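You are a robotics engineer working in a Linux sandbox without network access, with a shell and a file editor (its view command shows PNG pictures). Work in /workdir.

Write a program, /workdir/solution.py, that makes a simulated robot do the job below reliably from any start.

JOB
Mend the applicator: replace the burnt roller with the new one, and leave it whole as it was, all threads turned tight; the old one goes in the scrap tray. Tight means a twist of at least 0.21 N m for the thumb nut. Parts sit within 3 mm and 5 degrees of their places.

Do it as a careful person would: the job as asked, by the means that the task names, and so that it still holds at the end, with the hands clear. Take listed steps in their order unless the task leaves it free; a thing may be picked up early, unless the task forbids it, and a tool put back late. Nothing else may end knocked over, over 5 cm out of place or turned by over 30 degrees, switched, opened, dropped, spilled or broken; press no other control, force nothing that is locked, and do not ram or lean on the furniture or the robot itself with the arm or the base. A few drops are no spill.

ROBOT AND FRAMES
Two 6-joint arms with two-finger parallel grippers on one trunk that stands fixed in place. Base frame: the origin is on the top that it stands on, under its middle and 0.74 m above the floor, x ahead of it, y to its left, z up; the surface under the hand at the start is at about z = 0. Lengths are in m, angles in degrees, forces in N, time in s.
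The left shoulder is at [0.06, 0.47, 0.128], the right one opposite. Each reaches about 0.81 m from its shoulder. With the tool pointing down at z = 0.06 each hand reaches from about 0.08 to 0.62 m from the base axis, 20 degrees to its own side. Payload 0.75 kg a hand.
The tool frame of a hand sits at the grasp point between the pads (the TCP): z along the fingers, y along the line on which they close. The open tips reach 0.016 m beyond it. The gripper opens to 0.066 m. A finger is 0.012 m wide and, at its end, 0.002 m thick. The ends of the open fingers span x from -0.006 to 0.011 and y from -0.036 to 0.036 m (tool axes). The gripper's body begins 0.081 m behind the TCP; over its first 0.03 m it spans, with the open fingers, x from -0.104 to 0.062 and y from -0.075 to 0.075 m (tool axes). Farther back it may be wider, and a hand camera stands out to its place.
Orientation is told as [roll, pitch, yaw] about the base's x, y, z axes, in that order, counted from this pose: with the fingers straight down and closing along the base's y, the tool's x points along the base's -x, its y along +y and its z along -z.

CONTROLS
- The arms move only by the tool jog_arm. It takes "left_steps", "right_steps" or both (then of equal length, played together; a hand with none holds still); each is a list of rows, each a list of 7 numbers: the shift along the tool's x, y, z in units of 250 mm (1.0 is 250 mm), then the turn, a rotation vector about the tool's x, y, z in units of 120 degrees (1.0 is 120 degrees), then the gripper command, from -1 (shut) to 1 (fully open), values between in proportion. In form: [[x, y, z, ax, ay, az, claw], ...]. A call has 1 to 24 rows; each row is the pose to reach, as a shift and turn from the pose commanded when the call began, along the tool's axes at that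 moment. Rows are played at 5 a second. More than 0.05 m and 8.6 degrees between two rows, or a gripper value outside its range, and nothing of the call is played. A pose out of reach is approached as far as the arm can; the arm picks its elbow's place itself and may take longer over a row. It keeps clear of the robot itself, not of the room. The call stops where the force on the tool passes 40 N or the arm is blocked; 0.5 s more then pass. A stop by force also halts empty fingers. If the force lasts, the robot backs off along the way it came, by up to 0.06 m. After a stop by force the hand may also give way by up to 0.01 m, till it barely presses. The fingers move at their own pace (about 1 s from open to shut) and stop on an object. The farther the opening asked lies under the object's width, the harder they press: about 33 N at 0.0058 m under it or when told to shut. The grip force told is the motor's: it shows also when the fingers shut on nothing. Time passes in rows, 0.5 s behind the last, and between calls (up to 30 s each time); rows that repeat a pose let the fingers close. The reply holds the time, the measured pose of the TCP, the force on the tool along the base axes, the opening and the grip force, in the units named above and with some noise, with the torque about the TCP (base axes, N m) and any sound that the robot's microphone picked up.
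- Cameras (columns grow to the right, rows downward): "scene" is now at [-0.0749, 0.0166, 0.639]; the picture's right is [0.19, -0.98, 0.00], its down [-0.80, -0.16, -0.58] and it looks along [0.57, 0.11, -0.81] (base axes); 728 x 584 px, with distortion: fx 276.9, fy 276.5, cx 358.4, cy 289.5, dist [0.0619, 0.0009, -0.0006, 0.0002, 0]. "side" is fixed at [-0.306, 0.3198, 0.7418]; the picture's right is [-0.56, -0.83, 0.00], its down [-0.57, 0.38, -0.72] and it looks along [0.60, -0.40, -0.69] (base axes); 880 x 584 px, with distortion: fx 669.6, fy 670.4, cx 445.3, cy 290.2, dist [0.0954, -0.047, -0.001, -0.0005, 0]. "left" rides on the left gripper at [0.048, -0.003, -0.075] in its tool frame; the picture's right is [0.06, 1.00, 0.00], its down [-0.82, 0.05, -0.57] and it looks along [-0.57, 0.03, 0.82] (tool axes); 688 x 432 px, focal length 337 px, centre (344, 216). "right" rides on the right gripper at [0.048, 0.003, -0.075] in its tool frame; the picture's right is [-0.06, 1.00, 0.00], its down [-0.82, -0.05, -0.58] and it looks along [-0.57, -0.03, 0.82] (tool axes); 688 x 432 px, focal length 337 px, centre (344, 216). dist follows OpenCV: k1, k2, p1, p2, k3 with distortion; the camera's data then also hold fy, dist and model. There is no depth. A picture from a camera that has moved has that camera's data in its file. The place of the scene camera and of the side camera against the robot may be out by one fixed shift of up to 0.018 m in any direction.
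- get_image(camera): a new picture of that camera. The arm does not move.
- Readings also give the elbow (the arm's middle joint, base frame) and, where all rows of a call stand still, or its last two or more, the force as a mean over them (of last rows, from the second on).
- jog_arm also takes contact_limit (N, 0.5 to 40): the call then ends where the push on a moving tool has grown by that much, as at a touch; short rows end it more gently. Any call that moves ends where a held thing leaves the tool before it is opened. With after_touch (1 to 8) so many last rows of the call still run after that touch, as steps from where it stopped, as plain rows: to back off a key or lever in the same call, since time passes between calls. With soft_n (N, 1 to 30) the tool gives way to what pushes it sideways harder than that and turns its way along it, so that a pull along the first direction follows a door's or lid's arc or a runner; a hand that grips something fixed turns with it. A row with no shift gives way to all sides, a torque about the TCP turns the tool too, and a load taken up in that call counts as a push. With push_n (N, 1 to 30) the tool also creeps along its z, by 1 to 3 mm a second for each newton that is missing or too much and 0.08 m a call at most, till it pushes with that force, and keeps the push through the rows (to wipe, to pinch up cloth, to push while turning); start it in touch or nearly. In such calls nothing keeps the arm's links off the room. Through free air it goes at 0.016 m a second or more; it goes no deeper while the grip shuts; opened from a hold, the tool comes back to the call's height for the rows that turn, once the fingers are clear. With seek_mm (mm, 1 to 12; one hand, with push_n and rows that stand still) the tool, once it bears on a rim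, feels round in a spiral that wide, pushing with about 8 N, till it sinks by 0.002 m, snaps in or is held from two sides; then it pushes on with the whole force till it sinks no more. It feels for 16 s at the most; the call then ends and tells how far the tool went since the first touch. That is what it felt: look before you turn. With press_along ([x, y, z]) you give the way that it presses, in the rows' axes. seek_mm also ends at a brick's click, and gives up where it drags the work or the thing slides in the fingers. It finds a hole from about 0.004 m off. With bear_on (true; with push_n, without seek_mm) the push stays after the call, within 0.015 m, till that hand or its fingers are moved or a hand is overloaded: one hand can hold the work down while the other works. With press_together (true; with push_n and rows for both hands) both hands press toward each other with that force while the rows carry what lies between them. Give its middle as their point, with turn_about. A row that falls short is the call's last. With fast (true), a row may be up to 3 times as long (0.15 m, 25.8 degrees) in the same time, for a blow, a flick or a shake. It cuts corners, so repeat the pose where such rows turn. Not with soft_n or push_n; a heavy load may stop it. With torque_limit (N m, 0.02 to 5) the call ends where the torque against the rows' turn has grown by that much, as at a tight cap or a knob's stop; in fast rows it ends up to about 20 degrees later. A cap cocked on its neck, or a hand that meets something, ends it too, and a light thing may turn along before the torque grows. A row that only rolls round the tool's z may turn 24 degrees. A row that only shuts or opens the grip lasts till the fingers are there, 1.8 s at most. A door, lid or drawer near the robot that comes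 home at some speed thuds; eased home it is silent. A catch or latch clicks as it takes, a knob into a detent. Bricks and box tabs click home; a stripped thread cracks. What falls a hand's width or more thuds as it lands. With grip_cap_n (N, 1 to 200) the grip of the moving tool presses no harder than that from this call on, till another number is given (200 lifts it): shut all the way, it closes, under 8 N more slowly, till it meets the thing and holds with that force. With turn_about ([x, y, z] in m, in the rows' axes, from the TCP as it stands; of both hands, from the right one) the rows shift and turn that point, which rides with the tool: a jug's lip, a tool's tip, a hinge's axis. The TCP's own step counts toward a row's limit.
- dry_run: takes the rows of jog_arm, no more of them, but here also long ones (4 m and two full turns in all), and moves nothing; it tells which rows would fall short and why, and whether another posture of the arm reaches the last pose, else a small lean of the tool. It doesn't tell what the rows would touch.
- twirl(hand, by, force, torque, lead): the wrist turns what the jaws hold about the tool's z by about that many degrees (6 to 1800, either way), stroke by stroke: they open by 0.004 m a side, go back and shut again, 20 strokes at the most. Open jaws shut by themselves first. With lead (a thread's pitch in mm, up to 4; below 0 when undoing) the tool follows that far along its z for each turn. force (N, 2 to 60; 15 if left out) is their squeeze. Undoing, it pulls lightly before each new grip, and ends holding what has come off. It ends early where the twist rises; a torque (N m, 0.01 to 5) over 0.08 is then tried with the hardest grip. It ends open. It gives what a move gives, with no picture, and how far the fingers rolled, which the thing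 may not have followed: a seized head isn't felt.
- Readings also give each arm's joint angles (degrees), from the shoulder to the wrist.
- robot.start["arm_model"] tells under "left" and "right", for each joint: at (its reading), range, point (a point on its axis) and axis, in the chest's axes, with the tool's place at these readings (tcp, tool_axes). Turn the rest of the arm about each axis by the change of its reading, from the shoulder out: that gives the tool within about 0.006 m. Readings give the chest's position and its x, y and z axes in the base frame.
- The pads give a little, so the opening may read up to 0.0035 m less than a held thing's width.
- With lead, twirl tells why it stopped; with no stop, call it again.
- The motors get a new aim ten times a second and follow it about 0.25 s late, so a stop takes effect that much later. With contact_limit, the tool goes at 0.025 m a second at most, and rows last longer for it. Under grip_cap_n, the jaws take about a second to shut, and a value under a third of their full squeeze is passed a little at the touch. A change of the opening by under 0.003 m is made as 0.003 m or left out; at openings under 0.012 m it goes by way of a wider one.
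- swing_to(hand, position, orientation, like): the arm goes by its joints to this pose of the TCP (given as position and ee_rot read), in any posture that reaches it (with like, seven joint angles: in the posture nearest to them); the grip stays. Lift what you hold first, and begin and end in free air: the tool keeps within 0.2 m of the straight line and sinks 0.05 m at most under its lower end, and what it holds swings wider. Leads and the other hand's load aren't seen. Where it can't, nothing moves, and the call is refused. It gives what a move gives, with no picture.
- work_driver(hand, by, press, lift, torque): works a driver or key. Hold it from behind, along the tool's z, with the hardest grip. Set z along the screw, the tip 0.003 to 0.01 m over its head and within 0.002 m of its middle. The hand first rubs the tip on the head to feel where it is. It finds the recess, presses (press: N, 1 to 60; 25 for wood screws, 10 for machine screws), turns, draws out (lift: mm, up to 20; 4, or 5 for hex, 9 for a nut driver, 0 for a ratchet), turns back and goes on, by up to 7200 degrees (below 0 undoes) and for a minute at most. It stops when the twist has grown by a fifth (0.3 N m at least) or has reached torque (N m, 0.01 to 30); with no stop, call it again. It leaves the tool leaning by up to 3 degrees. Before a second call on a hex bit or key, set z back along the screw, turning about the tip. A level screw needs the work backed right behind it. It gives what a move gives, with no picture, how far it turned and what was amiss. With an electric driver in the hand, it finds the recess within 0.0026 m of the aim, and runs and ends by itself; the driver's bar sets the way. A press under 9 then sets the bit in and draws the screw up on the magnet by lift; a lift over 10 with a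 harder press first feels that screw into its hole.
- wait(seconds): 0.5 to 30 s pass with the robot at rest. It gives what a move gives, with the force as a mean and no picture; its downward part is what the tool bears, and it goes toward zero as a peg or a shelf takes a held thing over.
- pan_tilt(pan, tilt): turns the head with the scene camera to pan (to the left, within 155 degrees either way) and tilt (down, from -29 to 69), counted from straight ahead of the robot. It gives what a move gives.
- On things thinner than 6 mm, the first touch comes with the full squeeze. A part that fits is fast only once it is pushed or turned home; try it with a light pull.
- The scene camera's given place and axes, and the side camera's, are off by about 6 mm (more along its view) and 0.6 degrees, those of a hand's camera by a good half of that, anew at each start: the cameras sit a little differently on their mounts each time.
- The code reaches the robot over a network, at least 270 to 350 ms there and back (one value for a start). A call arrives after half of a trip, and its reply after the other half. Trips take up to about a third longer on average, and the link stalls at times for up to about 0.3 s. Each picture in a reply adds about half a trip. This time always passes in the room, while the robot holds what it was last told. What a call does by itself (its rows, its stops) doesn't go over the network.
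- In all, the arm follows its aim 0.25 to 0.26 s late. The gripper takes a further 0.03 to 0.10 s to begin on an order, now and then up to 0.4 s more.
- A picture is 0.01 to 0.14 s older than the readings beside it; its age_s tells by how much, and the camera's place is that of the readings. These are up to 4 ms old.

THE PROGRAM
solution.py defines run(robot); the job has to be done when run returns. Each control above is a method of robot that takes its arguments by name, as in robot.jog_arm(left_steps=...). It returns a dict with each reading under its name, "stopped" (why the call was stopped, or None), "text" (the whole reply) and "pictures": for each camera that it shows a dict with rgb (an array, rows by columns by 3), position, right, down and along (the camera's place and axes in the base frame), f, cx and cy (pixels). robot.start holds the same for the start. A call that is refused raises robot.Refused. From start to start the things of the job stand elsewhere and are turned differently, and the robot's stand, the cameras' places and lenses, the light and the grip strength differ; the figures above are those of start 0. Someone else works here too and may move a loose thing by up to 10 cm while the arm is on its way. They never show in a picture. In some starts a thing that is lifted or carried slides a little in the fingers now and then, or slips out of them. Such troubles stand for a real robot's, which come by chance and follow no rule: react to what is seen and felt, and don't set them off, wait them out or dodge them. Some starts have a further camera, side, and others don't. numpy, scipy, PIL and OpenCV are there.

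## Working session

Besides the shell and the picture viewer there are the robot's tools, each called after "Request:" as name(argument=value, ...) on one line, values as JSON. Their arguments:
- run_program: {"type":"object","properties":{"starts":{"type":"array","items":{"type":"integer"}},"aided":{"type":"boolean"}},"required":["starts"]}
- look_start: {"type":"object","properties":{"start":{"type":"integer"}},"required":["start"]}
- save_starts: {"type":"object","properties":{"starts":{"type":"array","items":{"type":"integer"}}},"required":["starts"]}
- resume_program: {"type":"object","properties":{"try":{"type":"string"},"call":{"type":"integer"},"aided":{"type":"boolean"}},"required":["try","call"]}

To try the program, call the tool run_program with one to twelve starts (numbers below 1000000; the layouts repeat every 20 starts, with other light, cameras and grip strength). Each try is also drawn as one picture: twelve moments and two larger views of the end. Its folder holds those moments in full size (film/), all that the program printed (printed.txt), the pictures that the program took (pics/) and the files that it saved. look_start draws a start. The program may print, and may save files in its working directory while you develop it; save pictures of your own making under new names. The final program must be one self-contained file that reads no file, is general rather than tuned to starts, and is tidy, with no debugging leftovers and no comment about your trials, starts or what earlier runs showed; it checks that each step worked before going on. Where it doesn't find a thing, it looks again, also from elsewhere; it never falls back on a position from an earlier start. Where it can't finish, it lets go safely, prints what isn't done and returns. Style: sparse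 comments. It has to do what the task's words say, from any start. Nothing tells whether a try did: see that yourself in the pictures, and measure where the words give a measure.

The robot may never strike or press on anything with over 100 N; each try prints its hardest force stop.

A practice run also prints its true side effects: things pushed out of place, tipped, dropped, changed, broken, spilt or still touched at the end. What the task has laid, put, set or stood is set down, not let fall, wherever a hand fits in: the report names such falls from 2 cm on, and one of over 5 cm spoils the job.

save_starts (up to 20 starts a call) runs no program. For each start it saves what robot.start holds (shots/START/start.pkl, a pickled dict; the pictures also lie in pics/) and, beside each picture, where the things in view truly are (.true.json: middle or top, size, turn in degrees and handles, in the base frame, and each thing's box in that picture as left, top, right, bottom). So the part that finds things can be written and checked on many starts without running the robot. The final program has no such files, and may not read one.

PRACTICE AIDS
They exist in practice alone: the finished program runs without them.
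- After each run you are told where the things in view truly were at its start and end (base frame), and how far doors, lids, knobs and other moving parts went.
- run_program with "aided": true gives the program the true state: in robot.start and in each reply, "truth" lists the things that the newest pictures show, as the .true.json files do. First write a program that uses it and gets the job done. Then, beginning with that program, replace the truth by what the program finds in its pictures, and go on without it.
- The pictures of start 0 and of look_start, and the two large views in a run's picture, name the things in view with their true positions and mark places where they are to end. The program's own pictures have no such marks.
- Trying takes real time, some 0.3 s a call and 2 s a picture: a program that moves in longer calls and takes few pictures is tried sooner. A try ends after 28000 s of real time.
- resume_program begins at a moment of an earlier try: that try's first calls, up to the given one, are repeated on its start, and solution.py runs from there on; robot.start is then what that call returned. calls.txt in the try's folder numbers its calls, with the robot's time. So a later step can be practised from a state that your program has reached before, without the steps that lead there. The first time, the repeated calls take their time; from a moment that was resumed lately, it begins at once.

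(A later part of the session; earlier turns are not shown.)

```bash
cd /workdir; sed -n '/#16[0-9] t.*mount/,/#183/p' runs/024_start1013/detail.txt | cut -c1-220 | head -50; echo; sed -n '/#18[0-9] t.*park\|#188/,/#241/p' runs/023_start1003/detail.txt | cut -c1-200 | head -70
```

```text
== #163 t=360 mount new roller
== #163 t=360 fetch new roller
   #164 left to [149.9 279.9 260.0 | yaw 135.0 lean 0.0] miss [-1.6 -1.4  1.8 -0.6 -0.4  0.2] F [2.0, -1.5, -5.2] w 55.6
  plan new roller ('right', 'tilt 0', '[46.9 -131.3 36.8 | yaw -104.8 lean 0.0]', '[288.3 -40.2 71.0 | yaw -90.3 lean 0.1]')
== #165 t=364 take right new roller
   #167 right to [46.9 -131.3 126.8 | yaw -104.8 lean 0.0] miss [-1.5  0.1  2.4  0.5  0.  -0.1] F [0.9, -10.1, -0.3] w 65.5
!! #168 Trouble in spot: the new roller is not where it was
Setback: the new roller is not where it was.
== #168 t=372 recover 
   #169 right to [45.3 -131.2 179.2 | yaw -104.9 lean 0.5] miss [-0.3 -1.3 -2.1 -0.4 -0.   0.3] F [-0.1, 1.8, -7.1] w 65.5
== #169 t=374 search new roller
   #170 right to [149.9 -280.1 260.0 | yaw -135.0 lean 0.0] miss [-0.9  0.6 -0.3 -0.3 -0.1  0.2] F [2.7, 8.4, 4.9] w 65.5
  #171 news [[366.0, 227.0, 20.0], [288.0, -54.0, 20.0], [288.0, -403.0, 20.0], [251.0, -409.0, 20.0], [182.0, -252.0, 20.0]]
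== #171 t=378 look_for new roller
   #173 right to [172.6 -269.1 190.0 | yaw -119.3 lean 0.0] miss [-0.7 -1.3 -0.5  0.2 -0.1 -0.4] F [-2.3, 0.7, 5.6] w 65.5
  #174 find new roller q 0.57 n 80 x [-0.8  0.8 -0.1 -0.1 -0.   0. ] [44.5 -131.4 -0.1 | yaw 0.0 lean 0.1] [  44. -131.   26.] true [0.038, -0.13] z [0.0, 0.052] yaw 144.0 tilt 0
== #174 t=382 look_for new roller
   #176 right to [45.4 -151.3 100.0 | yaw -87.4 lean 0.0] miss [-0.8 -0.8  0.8  0.2  0.2 -0.2] F [0.9, -10.3, -0.6] w 65.5
  #177 find new roller q 0.38 n 183 x [-0.   0.  -1.  -0.1 -0.1 -0. ] [45.5 -130.8 -1.0 | yaw -0.0 lean 0.2] [  45. -131.   25.] true [0.038, -0.13] z [0.0, 0.052] yaw 144.0 tilt 0
== #177 t=390 mount new roller
== #177 t=390 fetch new roller
   #178 right to [149.9 -280.1 260.0 | yaw -135.0 lean 0.0] miss [ 2.2  0.6 -0.9 -0.1 -0.   0.3] F [-0.1, 2.2, -6.2] w 65.5
  plan new roller ('right', 'tilt 0', '[45.9 -128.8 35.9 | yaw -105.0 lean 0.2]', '[288.3 -40.2 71.0 | yaw -90.3 lean 0.1]')
== #179 t=396 take right new roller
   #181 right to [45.8 -128.6 125.9 | yaw -105.0 lean 0.2] miss [-0.5  0.7  0.1 -0.   0.1 -0.2] F [1.6, -10.8, -1.2] w 65.5
!! #182 Trouble in spot: the new roller is not where it was
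Setback: the new roller is not where it was.
== #182 t=404 recover 
   #183 right to [45.3 -127.9 176.1 | yaw -105.2 lean 0.2] miss [-2.3  0.7 -2.1 -0.3 -0.1  0.4] F [0.1, -0.4, -8.4] w 65.5

  #188 hold new roller q 0.83 n 331 x [-0.1  0.   0.3  0.   0.1  0. ]  in tool [-17.3   0.   31.6] [ 0.639  0.001 -0.769] true [0.288, -0.212] z [0.062, 0.115] yaw 119.0 tilt 1 is [288.9 -212.8 60.3 |
  #188 floor (12, np.float64(0.9230769230769231))
   #189 right to [285.1 -214.9 55.4 | yaw 45.2 lean 39.7] miss [ 0.  -2.  -1.2 -0.1  0.3 -0.3] F [0.6, 1.2, 0.3] w 34.5
   #190 right to [285.1 -214.9 43.4 | yaw 45.2 lean 39.7] miss [-0.4  0.8 -0.6  0.1  0.2 -0.3] F [3.6, -1.2, -0.8] w 34.5
   #191 right to [285.1 -214.9 41.4 | yaw 45.2 lean 39.7] miss [-1.4  0.9  0.8  0.1  0.1 -0.1] F [1.5, 0.8, -0.3] w 34.5
   #192 right to [285.1 -214.9 39.4 | yaw 45.2 lean 39.7] miss [-1.3  1.   0.3  0.   0.3 -0.1] F [1.4, 0.0, -0.3] w 34.5
   #193 right to [285.1 -214.9 37.4 | yaw 45.2 lean 39.7] miss [-1.3  1.  -0.1  0.   0.3  0.1] F [1.8, 0.4, 0.1] w 34.5
   #194 right to [285.1 -214.9 35.4 | yaw 45.2 lean 39.7] miss [-1.1  0.7  0.6  0.2  0.4 -0.1] F [1.5, 1.7, -0.1] w 34.5
   #195 right to [285.1 -214.9 33.4 | yaw 45.2 lean 39.7] miss [-0.5  1.   0.6  0.1  0.3  0. ] F [1.9, 0.4, 3.5] w 34.5
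   #196 right to [285.1 -214.9 31.4 | yaw 45.2 lean 39.7] miss [-0.1  1.8  2.5  0.5 -0.1  0.2] F [0.4, -0.9, 6.1] w 34.5
   #197 right to [285.1 -214.9 29.4 | yaw 45.2 lean 39.7] miss [ 0.5  2.1  4.5  0.5 -0.4  0.3] F [-0.5, -2.6, 9.3] w 34.5
  #197 lower ends -1.5 above
== #197 t=412 let_go right
   #199 right to [285.0 -212.2 83.8 | yaw 45.0 lean 40.4] miss [  0.9   1.8 -31.9   0.7  -0.5   0.1] F [-1.3, 2.0, -3.1] w 55.7
== #199 t=415 search new roller
   #201 right to [149.8 -280.1 260.0 | yaw -135.0 lean 0.0] miss [  0.1  -1.1 -37.9   1.6  -3.1  -0.7] F [2.3, 1.0, -7.7] w 55.7
  #202 news [[304.0, -283.0, 20.0]]
== #202 t=426 look_for new roller
   #204 right to [287.7 -295.0 190.0 | yaw -142.5 lean 0.0] miss [  3.4   1.9 -30.7   1.4  -2.4  -0.6] F [-8.7, -4.3, -5.8] w 65.6
  #205 find new roller q 0.59 n 76 x [-0.2  2.9 -1.6 -0.2 -0.   0. ] [292.8 -209.9 -1.6 | yaw 0.0 lean 0.2] [ 293. -210.   24.] true [0.291, -0.207] z [0.0, 0.052] yaw 119.0 tilt 0
== #205 t=432 look_for new roller
   #207 right to [279.4 -224.7 100.0 | yaw -131.8 lean 0.0] miss [  8.3   6.1 -27.    1.5  -1.9  -0.7] F [-6.8, -7.6, -2.0] w 65.6
  #208 find new roller q 0.58 n 222 x [ 1.2  0.7 -1.1 -0.4  0.1 -0. ] [293.1 -208.5 -1.1 | yaw -0.0 lean 0.4] [ 293. -208.   25.] true [0.291, -0.207] z [0.0, 0.052] yaw 119.0 tilt 0
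== #208 t=439 mount new roller
== #208 t=439 fetch new roller
   #209 right to [149.8 -280.1 260.0 | yaw -135.0 lean 0.0] miss [ -2.1  -1.  -32.7   1.9  -2.1  -0.1] F [1.4, 0.1, -7.8] w 65.6
  plan new roller ('right', 'tilt 0', '[294.2 -206.5 35.9 | yaw -120.0 lean 0.4]', '[184.0 -40.0 71.0 | yaw -89.3 lean 0.1]')
== #210 t=445 take right new roller
   #212 right to [294.4 -205.9 125.9 | yaw -120.0 lean 0.4] miss [  8.7   6.1 -21.8   2.1  -1.9  -0.3] F [-8.2, -7.5, -1.3] w 65.6
  #213 spot new roller q 0.49 n 184 x [ 0.4 -0.3 -0.1 -0.   0.  -0. ] [293.6 -208.8 -1.2 | yaw -0.0 lean 0.4] [-0.4  -0.05 -0.09] true [0.291, -0.207] z [0.0, 0.052] yaw 119.0 tilt 0
   #214 right to [294.7 -206.4 90.8 | yaw -120.0 lean 0.4] miss [  9.3   8.7 -19.8   2.   -1.7  -0.2] F [1.5, 2.4, 6.1] w 65.6
  #215 spot new roller q 0.53 n 233 x [-0.2  0.5  0.4 -0.   0.   0. ] [293.3 -208.3 -0.8 | yaw -0.0 lean 0.5] [-0.55 -0.05 -0.09] true [0.291, -0.207] z [0.0, 0.052] yaw 119.0 tilt 0
   #217 right to [294.4 -206.3 71.2 | yaw -120.0 lean 0.5] miss [ 11.3   8.2 -17.1   2.5  -2.3  -0.4] F [8.7, 8.2, -3.1] w 55.7
   #218 right to [294.4 -206.3 48.2 | yaw -120.0 lean 0.5] miss [ 12.9  11.1 -12.4   2.5  -2.2  -0.2] F [2.7, 2.2, 5.7] w 55.7
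   #219 right to [294.4 -206.3 36.2 | yaw -120.0 lean 0.5] miss [15.6 13.9 -5.8  3.8 -3.3 -0.2] F [3.1, 3.0, 1.0] w 55.7
   #220 right grip w 0.0 F 25.8 at [323.2 -179.6 22.7 | yaw -120.2 lean 8.5]
!! #220 Trouble in take: the fingers missed the new roller
Setback: the fingers missed the new roller.
== #220 t=466 recover 
   #222 right to [338.3 -167.0 66.2 | yaw -120.2 lean 12.5] miss [13.1 10.1 -8.4  2.5 -2.5 -0.1] F [-0.9, -1.4, -7.5] w 44.4
== #222 t=471 search new roller
   #223 right to [149.8 -280.1 260.0 | yaw -135.0 lean 0.0] miss [ -2.5  -2.  -18.2   3.6  -2.6   0.5] F [5.7, 8.2, 5.3] w 44.4
  #224 news []
== #224 t=475 look_for new roller
   #226 right to [280.1 -223.0 190.0 | yaw -131.7 lean 0.0] miss [  2.9   2.5 -12.7   2.8  -2.1   0.2] F [-8.1, -7.2, -3.6] w 65.6
  #227 find new roller q 0.57 n 134 x [ 0.2  0.7 -1.4 -0.3  0.1  0. ] [294.2 -209.6 -1.4 | yaw 0.0 lean 0.3] [ 294. -210.   25.] true [0.291, -0.207] z [0.0, 0.052] yaw 119.0 tilt 0
== #227 t=481 look_for new roller
   #229 right to [280.9 -224.4 100.0 | yaw -132.0 lean 0.0] miss [ 10.4  11.2 -15.3   2.3  -1.8  -0.1] F [-0.5, 0.3, 2.9] w 65.6
  #230 find new roller q 0.56 n 210 x [ 1.2  0.3 -1.3 -0.3 -0.  -0. ] [293.8 -208.8 -1.3 | yaw -0.0 lean 0.3] [ 294. -209.   25.] true [0.291, -0.207] z [0.0, 0.052] yaw 119.0 tilt 0
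== #230 t=489 mount new roller
== #230 t=489 fetch new roller
   #231 right to [149.8 -280.1 260.0 | yaw -135.0 lean 0.0] miss [ -3.7  -5.  -18.8   2.4  -1.8   0.6] F [1.4, 0.7, -6.0] w 65.6
  plan new roller ('right', 'tilt 0', '[294.7 -206.8 35.7 | yaw -120.0 lean 0.3]', '[184.0 -40.0 71.0 | yaw -89.3 lean 0.1]')
== #232 t=496 take right new roller
   #234 right to [294.7 -206.4 125.7 | yaw -120.0 lean 0.3] miss [10.9  6.8 -8.7  2.5 -1.4 -0.3] F [-7.7, -7.6, -2.0] w 65.6
  #235 spot new roller q 0.52 n 166 x [ 0.2 -0.5 -0.  -0.1  0.1 -0.1] [294.0 -209.2 -1.3 | yaw -0.1 lean 0.4] [-0.36 -0.05 -0.1 ] true [0.291, -0.207] z [0.0, 0.052] yaw 119.0 tilt 0
   #236 right to [295.1 -207.0 90.6 | yaw -120.1 lean 0.4] miss [12.5  8.7 -7.4  2.4 -1.9 -0.5] F [2.1, 0.7, 4.2] w 65.6
  #237 spot new roller q 0.54 n 203 x [-0.6  0.4  0.1 -0.1  0.1 -0.1] [293.3 -208.9 -1.3 | yaw -0.2 lean 0.5] [-0.49 -0.05 -0.1 ] true [0.291, -0.207] z [0.0, 0.052] yaw 119.0 tilt 0
   #239 right to [294.5 -206.9 70.7 | yaw -120.2 lean 0.5] miss [12.1 10.8 -5.9  2.1 -1.9 -0.5] F [2.8, 1.2, 3.5] w 55.4
   #240 right to [294.5 -206.9 47.7 | yaw -120.2 lean 0.5] miss [11.9 11.8 -4.7  2.1 -1.9 -0.2] F [2.3, 1.7, 5.7] w 55.4
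   #241 right to [294.5 -206.9 35.7 | yaw -120.2 lean 0.5] miss [12.9 13.9  4.2  3.2 -2.6 -0.2] F [2.2, 1.9, 3.2] w 55.4
```

```bash
cd /workdir; sed -n '/^DROP #130/,/#200/p' runs/024_start1011/detail.txt | cut -c1-200 | head -90;  sed -n '/#17[0-9] t.*search/,/#203/p' runs/024_start40002/detail.txt | cut -c1-200 | grep -v "plan.*None"| head -60
```

```text
DROP #130 burnt roller at [239.4 78.1 187.6 | yaw 112.5 lean 5.8]
!! #131 Trouble in follow: the burnt roller slipped from the fingers
Setback: the burnt roller slipped from the fingers.
== #131 t=290 recover 
   #133 left to [239.7 80.5 237.1 | yaw 113.0 lean 5.6] miss [-1.   0.4 -0.6 -0.3  0.1  0.1] F [-5.9, 10.9, -7.4] w 45.0
== #133 t=294 search burnt roller
   #134 left to [150.0 280.1 260.0 | yaw 135.0 lean 0.0] miss [ 0.5 -0.  -1.3 -0.2 -0.1 -0.3] F [3.3, -9.5, 4.9] w 45.0
  #135 news [[638.0, -6.0, 20.0], [619.0, 83.0, 20.0], [559.0, 289.0, 20.0], [555.0, 161.0, 20.0], [591.0, -67.0, 20.0], [469.0, 53.0, 20.0], [455.0, 259.0, 20.0], [437.0, 261.0, 20.0], [450.0, -96.0,
== #135 t=297 look_for burnt roller
   #137 left to [231.3 98.5 190.0 | yaw 114.7 lean 0.0] miss [-1.  -0.   0.3 -0.3 -0.   0.4] F [-5.4, 12.4, -2.7] w 65.9
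  #138 find burnt roller: none
== #138 t=303 look_for burnt roller
   #140 left to [333.2 35.8 190.0 | yaw 122.2 lean 0.0] miss [-0.5 -0.5  0.8 -0.2 -0.3 -0.3] F [-11.8, 19.1, -8.9] w 65.9
  #141 find burnt roller: none
== #141 t=310 look_for burnt roller
   #143 left to [150.0 280.1 260.0 | yaw 135.0 lean 0.0] miss [-1.3  1.5 -2.6  0.2  0.2 -0.1] F [5.0, -7.6, 6.5] w 65.9
   #144 right to [226.8 -87.1 190.0 | yaw -113.5 lean 0.0] miss [ 1.5 -0.6  0.2  0.1 -0.2  0.1] F [-5.7, -15.0, -4.4] w 65.5
  #145 sight right q 0.63 n 627 x [-0.3 -0.2  0.7 -0.2  0.1 -0.2] [231.1 -41.0 0.5 | yaw 0.4 lean 0.2] [-0.3 -0.4  0.5 -0.2  0.1 -0.1]
  #145 on_pins burnt roller: none
  #145 find burnt roller q 0.67 n 91 x [ 1.  -6.3 -1.4  0.   0.  -6.1] [356.3 -214.7 16.6 | yaw 94.2 lean 90.0] [ 355. -189.   17.] true [0.351, -0.189] z [-0.007, 0.043] yaw 3.0 tilt 90
== #145 t=322 look_for burnt roller
   #147 right to [340.1 -202.5 100.0 | yaw -136.3 lean 0.0] miss [-0.  -0.1  0.4 -0.1 -0.  -0.1] F [10.3, 11.9, -0.3] w 65.5
  #148 find burnt roller q 0.76 n 101 x [ 2.   1.8 -2.6  0.2  0.  -5.2] [349.1 -162.1 15.5 | yaw 94.8 lean 90.2] [ 351. -188.   15.] true [0.351, -0.189] z [-0.007, 0.043] yaw 3.0 tilt 90
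== #148 t=330 scrap 
== #148 t=330 fetch burnt roller
   #149 right to [150.0 -279.9 260.0 | yaw -135.0 lean 0.0] miss [ 1.5  0.9  0.9 -0.2  0.1  0. ] F [5.2, 8.6, 5.0] w 65.5
  plan burnt roller ('right', 'tilt 50', '[352.4 -200.8 19.3 | yaw 94.8 lean 40.2]', '[205.9 245.4 42.8 | yaw -106.0 lean 50.0]')
== #150 t=337 take right burnt roller
   #153 right to [357.3 -258.7 88.0 | yaw 94.8 lean 40.2] miss [ 0.  -0.5 -0.6 -0.3 -0.6  0.3] F [2.8, 0.6, 6.2] w 65.5
  #154 spot burnt roller q 0.91 n 49 x [-4.2  1.3 -2.5  0.   0.  -1.5] [345.6 -160.7 13.0 | yaw 93.4 lean 90.2] [-0.98  0.28  0.22] true [0.351, -0.189] z [-0.007, 0.043] yaw 3.0 tilt 90
   #155 right to [349.9 -235.0 58.7 | yaw 93.3 lean 40.2] miss [ 0.1  0.8  0.2 -0.1  0.2 -0. ] F [3.1, 0.1, 4.6] w 65.5
  #156 spot burnt roller q 0.89 n 72 x [ 0.2  0.4 -0.1  0.1  0.   0.4] [345.6 -160.3 13.0 | yaw 93.7 lean 90.4] [-0.91  0.28  0.22] true [0.351, -0.189] z [-0.007, 0.043] yaw 3.0 tilt 90
   #158 right to [348.1 -199.1 51.6 | yaw 93.6 lean 40.4] miss [ 0.6 -0.4 -0.6 -0.2 -0.2  0.1] F [-8.7, -6.5, 2.4] w 55.5
   #159 right to [348.1 -199.1 28.6 | yaw 93.6 lean 40.4] miss [-0.2  0.1  0.9  0.1 -0.2 -0.1] F [2.3, 1.6, 5.1] w 55.5
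   #160 right to [348.1 -199.1 16.6 | yaw 93.6 lean 40.4] miss [ 1.1 -0.3  1.   0.  -0.3 -0.3] F [2.7, 0.3, 4.7] w 55.5
   #161 right grip w 35.5 F 32.9 at [348.9 -199.1 17.9 | yaw 93.3 lean 40.6]
   #162 right to [348.9 -199.1 77.9 | yaw 93.3 lean 40.6] miss [-0.6 -1.7 -4.3 -0.4  0.3 -0.1] F [-0.9, 0.4, -12.9] w 35.5
  #163 hold burnt roller q 0.78 n 148 x [ 0.4 -0.3 -5.1 -0.   0.6  0.2]  in tool [27.  -0.2 23.7] [-0.77   0.004 -0.638] true [0.35, -0.191] z [0.05, 0.099] yaw 3.0 tilt 90 is [346.2 -165.0 72.9 | yaw
   #165 right to [162.9 33.6 180.0 | yaw -101.5 lean 0.0] miss [-1.7 -0.7 -4.2 -0.6  0.7 -0.3] F [-4.2, -26.0, -12.8] w 35.5
  #166 hold burnt roller q 0.90 n 191 x [ 0.1 -0.1  0.4  0.  -0.6 -0.1]  in tool [26.9 -0.3 24.3] [-0.763  0.005 -0.646] true [0.157, 0.025] z [0.131, 0.203] yaw 146.0 tilt 49 is [155.7 6.2 151.8 | ya
  #166 spot scrap tray q 0.77 n 133 x [ 0.4  4.5 -1.3  0.  -0.2  0.2] [207.3 253.7 -4.0 | yaw 104.2 lean 0.2] [-0.82  0.61 -0.05] true [0.206, 0.249] z [0.0, 0.03] yaw -76.0 tilt 0
!! #166 Trouble in scrap: the right hand does not reach the scrap tray
Setback: the right hand does not reach the scrap tray.
== #166 t=371 recover 
   #167 right to [161.2 32.9 225.8 | yaw -101.8 lean 0.9] miss [-1.1  0.2 -1.7 -0.5  0.3  0.2] F [-5.1, -28.5, -17.0] w 35.5
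== #167 t=374 put_away right
  #168 hold burnt roller q 0.87 n 193 x [ 0.  -0.  -0.1  0.  -0.1 -0. ]  in tool [26.9 -0.3 24.3] [-0.762  0.005 -0.647] true [0.156, 0.025] z [0.18, 0.251] yaw 147.0 tilt 50 is [154.5 6.3 200.4 | yaw
== #168 t=374 set_down right
   #170 right to [80.5 -121.1 101.2 | yaw -60.2 lean 49.7] miss [-0.1 -0.5 -2.3 -0.2 -0.4  0.1] F [4.7, 12.0, -8.6] w 35.5
  #171 floor (0, np.float64(0.0))
   #172 right to [80.5 -121.1 88.2 | yaw -60.2 lean 49.7] miss [-0.2 -0.7 -0.4 -0.  -0.5  0.4] F [1.0, 1.4, 4.2] w 35.5
   #173 right to [80.5 -121.1 76.2 | yaw -60.2 lean 49.7] miss [ 0.2 -0.7 -0.4 -0.1 -0.3  0.1] F [1.1, 1.3, 2.8] w 35.5
   #174 right to [80.5 -121.1 74.2 | yaw -60.2 lean 49.7] miss [-0.2 -0.8 -0.4 -0.   0.1 -0.1] F [2.2, 1.3, 3.5] w 35.5
   #175 right to [80.5 -121.1 72.2 | yaw -60.2 lean 49.7] miss [ 0.1 -0.3 -0.7 -0.1 -0.2  0.2] F [-4.8, -10.5, -1.2] w 35.5
   #176 right to [80.5 -121.1 70.2 | yaw -60.2 lean 49.7] miss [ 0.1 -0.7 -0.8 -0.1 -0.4 -0.1] F [2.1, 0.7, 2.8] w 35.5
   #177 right to [80.5 -121.1 68.2 | yaw -60.2 lean 49.7] miss [ 0.4  0.4  0.9  0.2 -0.  -0.1] F [-1.8, -4.3, -0.5] w 35.5
   #178 right to [80.5 -121.1 66.2 | yaw -60.2 lean 49.7] miss [ 0.   0.3  0.5  0.1 -0.3 -0.3] F [1.6, 0.9, 2.6] w 35.5
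   #179 right to [80.5 -121.1 64.2 | yaw -60.2 lean 49.7] miss [-0.3  0.3  0.4 -0.  -0.3 -0.1] F [-5.6, -8.8, 0.3] w 35.5
   #180 right to [80.5 -121.1 62.2 | yaw -60.2 lean 49.7] miss [-1.2 -0.7  1.   0.1 -0.2  0.2] F [0.2, 3.4, 2.4] w 35.5
   #181 right to [80.5 -121.1 60.2 | yaw -60.2 lean 49.7] miss [-1.3 -0.2  1.3  0.1  0.   0.1] F [-3.1, -8.5, 0.1] w 35.5
   #182 right to [80.5 -121.1 58.2 | yaw -60.2 lean 49.7] miss [-0.5 -1.4  0.   0.  -0.1  0.2] F [-0.1, 3.1, 3.0] w 35.5
   #183 right to [80.5 -121.1 56.2 | yaw -60.2 lean 49.7] miss [ 0.6 -1.  -0.1 -0.1 -0.2 -0.1] F [-2.6, -9.1, 0.5] w 35.5
   #184 right to [80.5 -121.1 54.2 | yaw -60.2 lean 49.7] miss [ 0.9  0.2  1.2  0.3 -0.4 -0.1] F [-3.3, -6.1, 0.9] w 35.5
   #185 right to [80.5 -121.1 52.2 | yaw -60.2 lean 49.7] miss [-0.2 -0.6 -0.1  0.2 -0.3  0. ] F [0.6, 1.3, 1.4] w 35.5
   #186 right to [80.5 -121.1 50.2 | yaw -60.2 lean 49.7] miss [ 0.5 -0.2 -0.6  0.  -0.  -0.1] F [-4.0, -8.2, 0.8] w 35.5
   #187 right to [80.5 -121.1 48.2 | yaw -60.2 lean 49.7] miss [-0.3 -0.1 -0.1  0.   0.1  0.1] F [-6.0, -9.7, -0.2] w 35.5
   #188 right to [80.5 -121.1 46.2 | yaw -60.2 lean 49.7] miss [ 0.4  0.3  0.   0.2 -0.   0.1] F [1.3, 3.0, 3.6] w 35.5
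   #189 right to [80.5 -121.1 44.2 | yaw -60.2 lean 49.7] miss [ 0.5  0.1  0.   0.2 -0.1 -0.1] F [1.3, 1.7, 2.5] w 35.5
   #190 right to [80.5 -121.1 42.2 | yaw -60.2 lean 49.7] miss [ 0.4  0.1  0.5  0.1 -0.  -0.3] F [0.9, 2.5, 3.6] w 35.5
   #191 right to [80.5 -121.1 40.2 | yaw -60.2 lean 49.7] miss [-0.1 -0.9  0.1  0.   0.   0. ] F [0.1, 1.6, 2.2] w 35.5
   #192 right to [80.5 -121.1 38.2 | yaw -60.2 lean 49.7] miss [ 0.8 -0.1  0.4 -0.1 -0.2  0.1] F [-4.0, -10.5, -0.7] w 35.5
   #193 right to [80.5 -121.1 36.2 | yaw -60.2 lean 49.7] miss [ 0.8  0.1  1.1  0.  -0.3 -0. ] F [1.4, 2.3, 2.6] w 35.5
   #194 right to [80.5 -121.1 34.2 | yaw -60.2 lean 49.7] miss [ 1.   0.5  1.5  0.  -0.2 -0.1] F [0.7, 1.5, 4.5] w 35.5
   #195 right to [80.5 -121.1 32.2 | yaw -60.2 lean 49.7] miss [ 1.1  1.6  3.2  0.3  0.1 -0.3] F [1.7, 1.0, 6.7] w 35.5
   #196 right to [80.5 -121.1 30.2 | yaw -60.2 lean 49.7] miss [ 1.1  2.6  5.2  0.6  0.3 -0.3] F [0.8, -0.4, 10.7] w 35.5
  #196 lower ends -0.8 above
== #196 t=415 let_go right
   #198 right to [82.0 -118.6 85.2 | yaw -60.4 lean 50.3] miss [ 1.1 -0.   3.2  0.3  0.1 -0.3] F [-1.4, 0.2, -9.7] w 55.7
== #198 t=418 search burnt roller
   #200 right to [150.0 -279.9 260.0 | yaw -135.0 lean 0.0] miss [-1.6 -1.   1.2  0.1  0.4  0.2] F [-0.5, 2.3, -6.6] w 55.7
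DROP #130 burnt roller at [239.4 78.1 187.6 | yaw 112.5 lean 5.8]
!! #131 Trouble in follow: the burnt roller slipped from the fingers
!! #166 Trouble in scrap: the right hand does not reach the scrap tray
DROP #332 thumb nut at [158.5 -195.6 102.1 | yaw -110.7 lean 0.4]
!! #333 Trouble in follow: the thumb nut slipped from the fingers
calls 432 pictures 70 cpu 58 time 863.5 MB 415 sys 1
== #174 t=361 search new roller
   #176 right to [150.0 -279.9 260.0 | yaw -135.0 lean 0.0] miss [-0.9  1.7 -0.4 -0.1  0.4 -0.3] F [1.4, 1.1, -8.3] w 65.9
  #177 news [[205.0, -235.0, 20.0]]
== #177 t=368 look_for new roller
   #179 right to [194.2 -252.2 190.0 | yaw -121.6 lean 0.0] miss [-1.3 -1.2  0.1  0.2 -0.1  0.1] F [-0.1, 1.9, 5.8] w 65.9
  #180 find new roller q 0.49 n 92 x [ 2.   0.9 -4.5  0.  -0.1 -8.1] [182.3 -241.0 13.5 | yaw 12.1 lean 89.9] [ 208. -236.   13.] true [0.197, -0.236] z [-0.003, 0.04] yaw 101.0 tilt 90
== #180 t=372 look_for new roller
   #182 right to [197.1 -252.5 100.0 | yaw -122.2 lean 0.0] miss [-1.8  0.3 -0.7  0.   0.1  0.4] F [-0.1, 1.8, 5.9] w 65.9
  #183 find new roller q 0.49 n 144 x [ 0.2  0.7  2.   0.  -0.1 -8.3] [179.6 -241.8 20.0 | yaw 11.8 lean 89.9] [ 205. -237.   20.] true [0.197, -0.236] z [-0.003, 0.04] yaw 101.0 tilt 90
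== #183 t=378 park new roller
  plan new roller ('right', 'tilt 50', '[192.5 -239.2 23.9 | yaw 11.7 lean 40.1]', '[139.0 -93.7 38.8 | yaw -105.0 lean 50.0]')
== #183 t=378 take right new roller
   #186 right to [135.8 -250.9 92.8 | yaw 11.7 lean 40.1] miss [-1.1  1.5 -0.3  0.   0.6 -0.1] F [-2.4, 10.8, -2.1] w 65.9
  #187 spot new roller q 0.43 n 138 x [-1.3  0.1  0.1  0.1 -0.4 -0.1] [178.3 -241.7 19.9 | yaw 11.6 lean 89.5] [-0.24 -0.05 -0.08] true [0.197, -0.236] z [-0.003, 0.04] yaw 101.0 tilt 90
   #188 right to [156.2 -246.2 65.7 | yaw 11.6 lean 40.5] miss [-1.8  0.9 -0.1  0.   0.3 -0. ] F [-1.6, 1.5, 6.9] w 65.9
  #189 spot new roller q 0.52 n 168 x [ 0.3  0.1 -0.1 -0.1  0.5 -0.1] [178.6 -241.5 20.0 | yaw 11.4 lean 90.0] [-0.18 -0.06 -0.11] true [0.197, -0.236] z [-0.003, 0.04] yaw 101.0 tilt 90
   #191 right to [191.5 -238.9 58.9 | yaw 11.5 lean 40.0] miss [-0.4  0.1  0.6  0.  -0.1  0.1] F [-2.4, -9.2, 2.1] w 56.0
   #192 right to [191.5 -238.9 35.9 | yaw 11.5 lean 40.0] miss [-0.4 -0.5  1.2  0.   0.1  0. ] F [-1.5, 2.7, 6.6] w 56.0
   #193 right to [191.5 -238.9 23.9 | yaw 11.5 lean 40.0] miss [-0.5 -0.6  0.1 -0.1  0.2 -0.1] F [-1.5, 2.3, 6.1] w 56.0
   #194 right grip w 34.7 F 32.6 at [190.9 -239.4 24.0 | yaw 11.1 lean 39.8]
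   #195 right to [190.9 -239.4 84.0 | yaw 11.1 lean 39.8] miss [-1.5 -0.5 -2.3 -0.4 -0.   0. ] F [0.5, 0.9, -14.1] w 34.7
  #196 hold new roller q 0.55 n 140 x [-0.6 -0.3  1.3 -0.1  0.2  0.6]  in tool [27.3 -0.  29.6] [-0.771 -0.002 -0.637] true [0.196, -0.238] z [0.053, 0.097] yaw 101.0 tilt 90 is [228.5 -232.2 76.3 | y
== #196 t=404 set_down right
   #198 right to [138.5 -95.2 104.9 | yaw -104.6 lean 50.4] miss [ 0.2 -1.4 -2.6 -0.6  0.   0.2] F [-5.3, -11.1, -1.9] w 34.7
  #199 hold new roller q 0.87 n 141 x [ 0.  -0.1  0.   0.   0.  -0.1]  in tool [27.3 -0.1 29.6] [-0.771 -0.    -0.637] true [0.132, -0.091] z [0.061, 0.114] yaw 62.0 tilt 179 is [140.2 -91.9 62.3 | ya
  #199 floor (0, np.float64(0.0))
   #200 right to [138.5 -95.3 59.9 | yaw -104.8 lean 50.4] miss [-1.  -1.6 -3.  -0.6  0.3  0.2] F [2.0, 2.1, 4.5] w 34.7
   #201 right to [138.5 -95.3 47.9 | yaw -104.8 lean 50.4] miss [-0.2 -0.6 -1.7 -0.5  0.1  0.2] F [0.2, 2.8, 4.9] w 34.7
!! #201 Trouble in lower: the right hand does not reach [ 0.14 -0.1   0.05]
Setback: the right hand does not reach [ 0.14 -0.1   0.05].
== #201 t=416 recover 
   #202 right to [138.3 -95.8 96.3 | yaw -104.5 lean 50.0] miss [-1.3 -1.7 -2.2 -0.3 -0.1  0.4] F [-5.2, 1.8, -10.8] w 34.7
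== #202 t=418 put_away right
  #203 hold new roller q 0.90 n 141 x [-0.   0.   0.1  0.   0.  -0.2]  in tool [27.3 -0.2 29.7] [-0.771  0.003 -0.636] true [0.13, -0.092] z [0.053, 0.106] yaw 62.0 tilt 179 is [138.6 -92.7 54.0 | yaw
```

```bash
cd /workdir && wc -l src/*.py && cat src/a_geom.py src/b_shapes.py src/c_models.py
```

```text
  100 src/a_geom.py
  116 src/b_shapes.py
   49 src/c_models.py
  261 src/d_vision.py
  277 src/e_arm.py
  231 src/f_world.py
  365 src/g_hands.py
  266 src/h_job.py
 1665 total
"""Replace the burnt roller of the glue applicator.

The head camera finds things roughly. The hand cameras fit outline models to the applicator and its parts,
which also calibrates each arm. Shapes are given in mm, poses in m, angles in degrees.
"""
from contextlib import suppress
from itertools import islice, product

import cv2
import numpy as np
from numpy.linalg import inv, norm
from scipy.spatial.transform import Rotation

MM = 1e-3
UP = np.array([0., 0., 1.])
FINGERS_DOWN = np.diag([-1., 1., -1.])


class Trouble(Exception):
    """A step that did not work."""


# ---------------------------------------------------------------- poses

def pose(R=None, p=(0, 0, 0)):
    T = np.eye(4)
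    if R is not None:
        T[:3, :3] = R
    T[:3, 3] = p
    return T


def turn(vector):
    return Rotation.from_rotvec(vector, degrees=True).as_matrix()


def turn_of(R):
    return Rotation.from_matrix(R[:3, :3]).as_rotvec(degrees=True)


def apply(T, points):
    return np.asarray(points) @ T[:3, :3].T + T[:3, 3]


def unit(v):
    return v / np.maximum(norm(v, axis=-1, keepdims=True), 1e-12)


def standing(x, y, z=0., yaw=0.):
    return pose(turn(UP * yaw), (x, y, z))


def facing(x, y, z, yaw):
    """A tool with the fingers down and its camera looking toward yaw."""
    return standing(x, y, z, yaw) @ pose(FINGERS_DOWN)


def raised(T, height):
    return pose(None, UP * height) @ T


def yaw_of(T):
    return np.degrees(np.arctan2(T[1, 0], T[0, 0]))


def levelled(T, z=0.):
    return standing(*T[:2, 3], z, yaw_of(T))


def lean_of(T):
    return np.degrees(np.arccos(np.clip(T[2, 2], -1, 1)))


def tilt_of(tool):
    return lean_of(tool @ pose(FINGERS_DOWN))


def wrap(angle, period=360):
    return (angle + period / 2) % period - period / 2


def gap(A, B):
    """Shift (mm) and turn that lead from pose A to pose B, in the outer frame."""
    return np.r_[(B[:3, 3] - A[:3, 3]) / MM, turn_of(B[:3, :3] @ A[:3, :3].T)]


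def between(A, B, share):
    d = gap(A, B) * share
    return pose(turn(d[3:]) @ A[:3, :3], A[:3, 3] + d[:3] * MM)


def nudge(x, pivot):
    R = turn(x[3:])
    return pose(R, x[:3] * MM + pivot - R @ pivot)


def squared_up(columns):
    u, _, vt = np.linalg.svd(np.column_stack(columns))
    return u @ vt


# ---------------------------------------------------------------- shapes

def segment(p, q, step):
    n = int(max(2, norm(q - p) / step))
    return p + (np.arange(n) + 0.5)[:, None] / n * (q - p), np.tile(unit(q - p), (n, 1))


class Lines:
    def __init__(self, *corners):
        self.corners = np.array(corners, float) * MM

    def edges(self, eye, step):
        return [segment(p, q, step) for p, q in zip(self.corners, self.corners[1:])]

    def hides(self, points, eye):
        return np.zeros(len(points), bool)

    def distance(self, points):
        return np.ones(len(points))


class Ring(Lines):
    """A circle drawn on a level face that looks up (facing 1) or down (facing -1)."""

    def __init__(self, x, y, z, r, facing=1):
        self.middle, self.r, self.facing = np.array([x, y, z]) * MM, r * MM, facing

    def edges(self, eye, step):
        if (eye[2] - self.middle[2]) * self.facing < 0:
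            return []
        a = np.linspace(0, 2 * np.pi, int(max(10, 2 * np.pi * self.r / step)), endpoint=False)
        out = np.column_stack([np.cos(a), np.sin(a), 0 * a])
        return [(self.middle + self.r * out, np.cross(UP, out))]


class Box:
    def __init__(self, x, y, z, drawn=True):
        self.lo, self.hi = np.array([x, y, z], float).T * MM
        self.drawn = drawn

    def edges(self, eye, step):
        ends, facing = np.array([self.lo, self.hi]), np.array([eye < self.lo, eye > self.hi])
        found = []
        for a, b in ((0, 1), (1, 2), (2, 0)) if self.drawn else ():
            for i, j in ((0, 0), (0, 1), (1, 0), (1, 1)):
                if facing[i, a] or facing[j, b]:
                    line = ends.copy()
                    line[:, a], line[:, b] = ends[i, a], ends[j, b]
                    found.append(segment(*line, step))
        return found

    def hides(self, points, eye):
        d = eye - points + 1e-12
        a, b = (self.lo + 2e-4 - points) / d, (self.hi - 2e-4 - points) / d
        near, far = np.minimum(a, b).max(1), np.maximum(a, b).min(1)
        return (near < far) & (far > 0) & (near < 1)

    def distance(self, points):
        d = np.maximum(self.lo - points, points - self.hi)
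        return norm(np.maximum(d, 0), axis=1) + np.minimum(d.max(1), 0)


class Cylinder:
    def __init__(self, x, y, z, r, drawn=True):
        self.xy, self.z, self.r = np.array([x, y]) * MM, np.array(z) * MM, r * MM
        self.rims = [Ring(x, y, level, r, facing=0) for level in z]
        self.drawn = drawn

    def edges(self, eye, step):
        if not self.drawn:
            return []
        found = [edge for rim in self.rims for edge in rim.edges(eye, step)]
        d = eye[:2] - self.xy
        if norm(d) > 1.05 * self.r:
            for a in np.arctan2(d[1], d[0]) + np.array([-1, 1]) * np.arccos(self.r / norm(d)):
                xy = self.xy + self.r * np.array([np.cos(a), np.sin(a)])
                found.append(segment(np.r_[xy, self.z[0]], np.r_[xy, self.z[1]], step))
        return found

    def hides(self, points, eye):
        d = eye - points + 1e-12
        a, b = (self.z[0] + 1e-4 - points[:, 2]) / d[:, 2], (self.z[1] - 1e-4 - points[:, 2]) / d[:, 2]
        near, far = np.maximum(np.minimum(a, b), 0), np.minimum(np.maximum(a, b), 1)
        o, d = points[:, :2] - self.xy, d[:, :2]
        t = np.clip(-(o * d).sum(1) / (d * d).sum(1), near, far)
        return (near < far) & (norm(o + t[:, None] * d, axis=1) < self.r - 1e-4)

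    def distance(self, points):
        d = np.column_stack([norm(points[:, :2] - self.xy, axis=1) - self.r,
                             np.maximum(self.z[0] - points[:, 2], points[:, 2] - self.z[1])])
        return norm(np.maximum(d, 0), axis=1) + np.minimum(d.max(1), 0)


class Placed:
    """A shape set somewhere in another frame."""

    def __init__(self, shape, T):
        self.shape, self.T, self.back = shape, T, inv(T)

    def edges(self, eye, step):
        return [(apply(self.T, p), d @ self.T[:3, :3].T) for p, d in self.shape.edges(apply(self.back, eye), step)]

    def hides(self, points, eye):
        return self.shape.hides(apply(self.back, points), apply(self.back, eye))

    def distance(self, points):
        return self.shape.distance(apply(self.back, points))


def placed(shapes, T):
    return [Placed(shape, T) for shape in shapes]


def distance(shapes, points):
    return np.min([shape.distance(points) for shape in shapes], axis=0)

# The applicator's frame: on the table under the roller's shaft, y toward the glue pot.
MACHINE = [
    Box((-60, 60), (-110.4, 149.4), (0, 7), drawn=False),
    Lines((-60, -110.4, 7), (60, -110.4, 7), (60, 149.4, 7), (-60, 149.4, 7), (-60, -110.4, 7)),
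    Box((-35.6, 35.6), (-87.8, 121.3), (7, 29.6)),
    Box((-13.3, 13.3), (-84, -34.5), (30, 87)),
    Box((-10.8, 10.8), (22.3, 49.4), (30, 38)),
    Cylinder(0, 84.2, (30, 74), 32.9),
    Cylinder(0, 84.2, (74, 76.5), 35.8, drawn=False), Ring(0, 84.2, 76.8, 36.1),
    Cylinder(0, 84.2, (77, 91.7), 5.7, drawn=False), Ring(0, 84.2, 91.7, 5.9),
    *[Ring(x, y, 10, r) for x in (-48, 48) for y in (-98.5, 138) for r in (2.7, 6)],
    Cylinder(0, 0, (34, 95), 5), Ring(0, 0, 98, 3.65), Ring(0, 0, 34, 12),
    Cylinder(0, -46, (87, 110), 3.7), Ring(0, -46, 113, 3),
    Cylinder(0, -74, (87, 94), 3), Ring(0, -74, 97, 2),
]
ROLLER = [Cylinder(0, 0, (0.8, 51.2), 18), Ring(0, 0, 52, 17.2), Ring(0, 0, 52, 6.2), Ring(0, 0, 51.25, 5.4),
          Ring(0, 0, 0, 6.2, -1)]
BRIDGE = [Box((-12.8, 12.8), (-49, 49), (0, 12)),
          *[Ring(0, y, z, r, facing) for y, r in ((35, 5.5), (-11, 4.6), (-39, 3.6)) for z, facing in ((12, 1), (0, -1))]]
NUT = [Cylinder(0, 0, (6, 20), 15), Cylinder(0, 0, (0, 6), 8.6), Ring(0, 0, 20, 4.25), Ring(0, 0, 0, 4.25, -1)]
TRAY = [Lines(*[(x * 64.5, y * 54.5, 30) for x, y in ((-1, -1), (1, -1), (1, 1), (-1, 1), (-1, -1))]),
        Lines(*[(x * 64.5, y * 54.5, 0) for x, y in ((-1, -1), (1, -1), (1, 1), (-1, 1), (-1, -1))]),
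        *[Box((x - 1.5, x + 1.5), (-54.5, 54.5), (0, 30), drawn=False) for x in (-63, 63)],
        *[Box((-64.5, 64.5), (y - 1.5, y + 1.5), (0, 30), drawn=False) for y in (-53, 53)],
        Box((-64.5, 64.5), (-54.5, 54.5), (0, 4), drawn=False)]
LEAFLET = [Lines((-210, 0, 0), (210, 0, 0), (210, 152, 265), (-210, 152, 265), (-210, 0, 0)),
           Placed(Box((-210, 210), (1, 90), (0, 305), drawn=False), pose(turn((-29.8, 0, 0))))]
STAND = [Cylinder(0, 0, (0, 45), 48), Cylinder(0, 0, (45, 100), 38),
         Placed(Cylinder(0, 0, (0, 450), 24), pose(turn((0, -18, 0)), (0, 0, 0.09))),
         Cylinder(60, 470, (0, 30), 115), Cylinder(60, -470, (0, 30), 115),
         Cylinder(60, 470, (0, 180), 65), Cylinder(60, -470, (0, 180), 65)]

# Outline of a finger as its hand camera sees it: tool x, distance outward from the pad, tool z.
FINGER = np.array([(14.05, 14.9, -15), (8.2, 1.85, 14.8), (8.2, 0.1, 14.8), (-1.5, 0.05, 14.8), (-19.8, 5.1, -35)])


def hand_points(width):
    """Points on the hand's surface in the tool's frame, and the room that each needs."""
    fingers = [(x, side * (width / 2 / MM + out), z) for side in (-1, 1)
               for z, back, front, thick in ((16, -1.5, 8.5, 2), (8, -4, 10, 5), (0, -7, 11, 8.5), (-15, -12, 14, 15),
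                                             (-35, -20, 18, 22), (-60, -22, 22, 30))
               for x in (back, front) for out in (0, thick)]
    rail = [(x, y, z) for x in (-30, 30) for y in range(-75, 76, 25) for z in (-81, -111)]
    camera = [(x, y, z) for x in (36, 62) for y in (-15, 15) for z in (-62, -100)]
    bracket = [(x, y, z) for x in (-55, -80, -104) for y in (-30, 30) for z in (-100, -145)]
    wrist = [(x, y, z) for x in (-35, 35) for y in (-35, 35) for z in (-150, -220)]
    points = np.array(fingers + rail + camera + bracket + wrist) * MM
    return points, np.interp(points[:, 2], [-0.06, 0], [0.008, 0.001])
```

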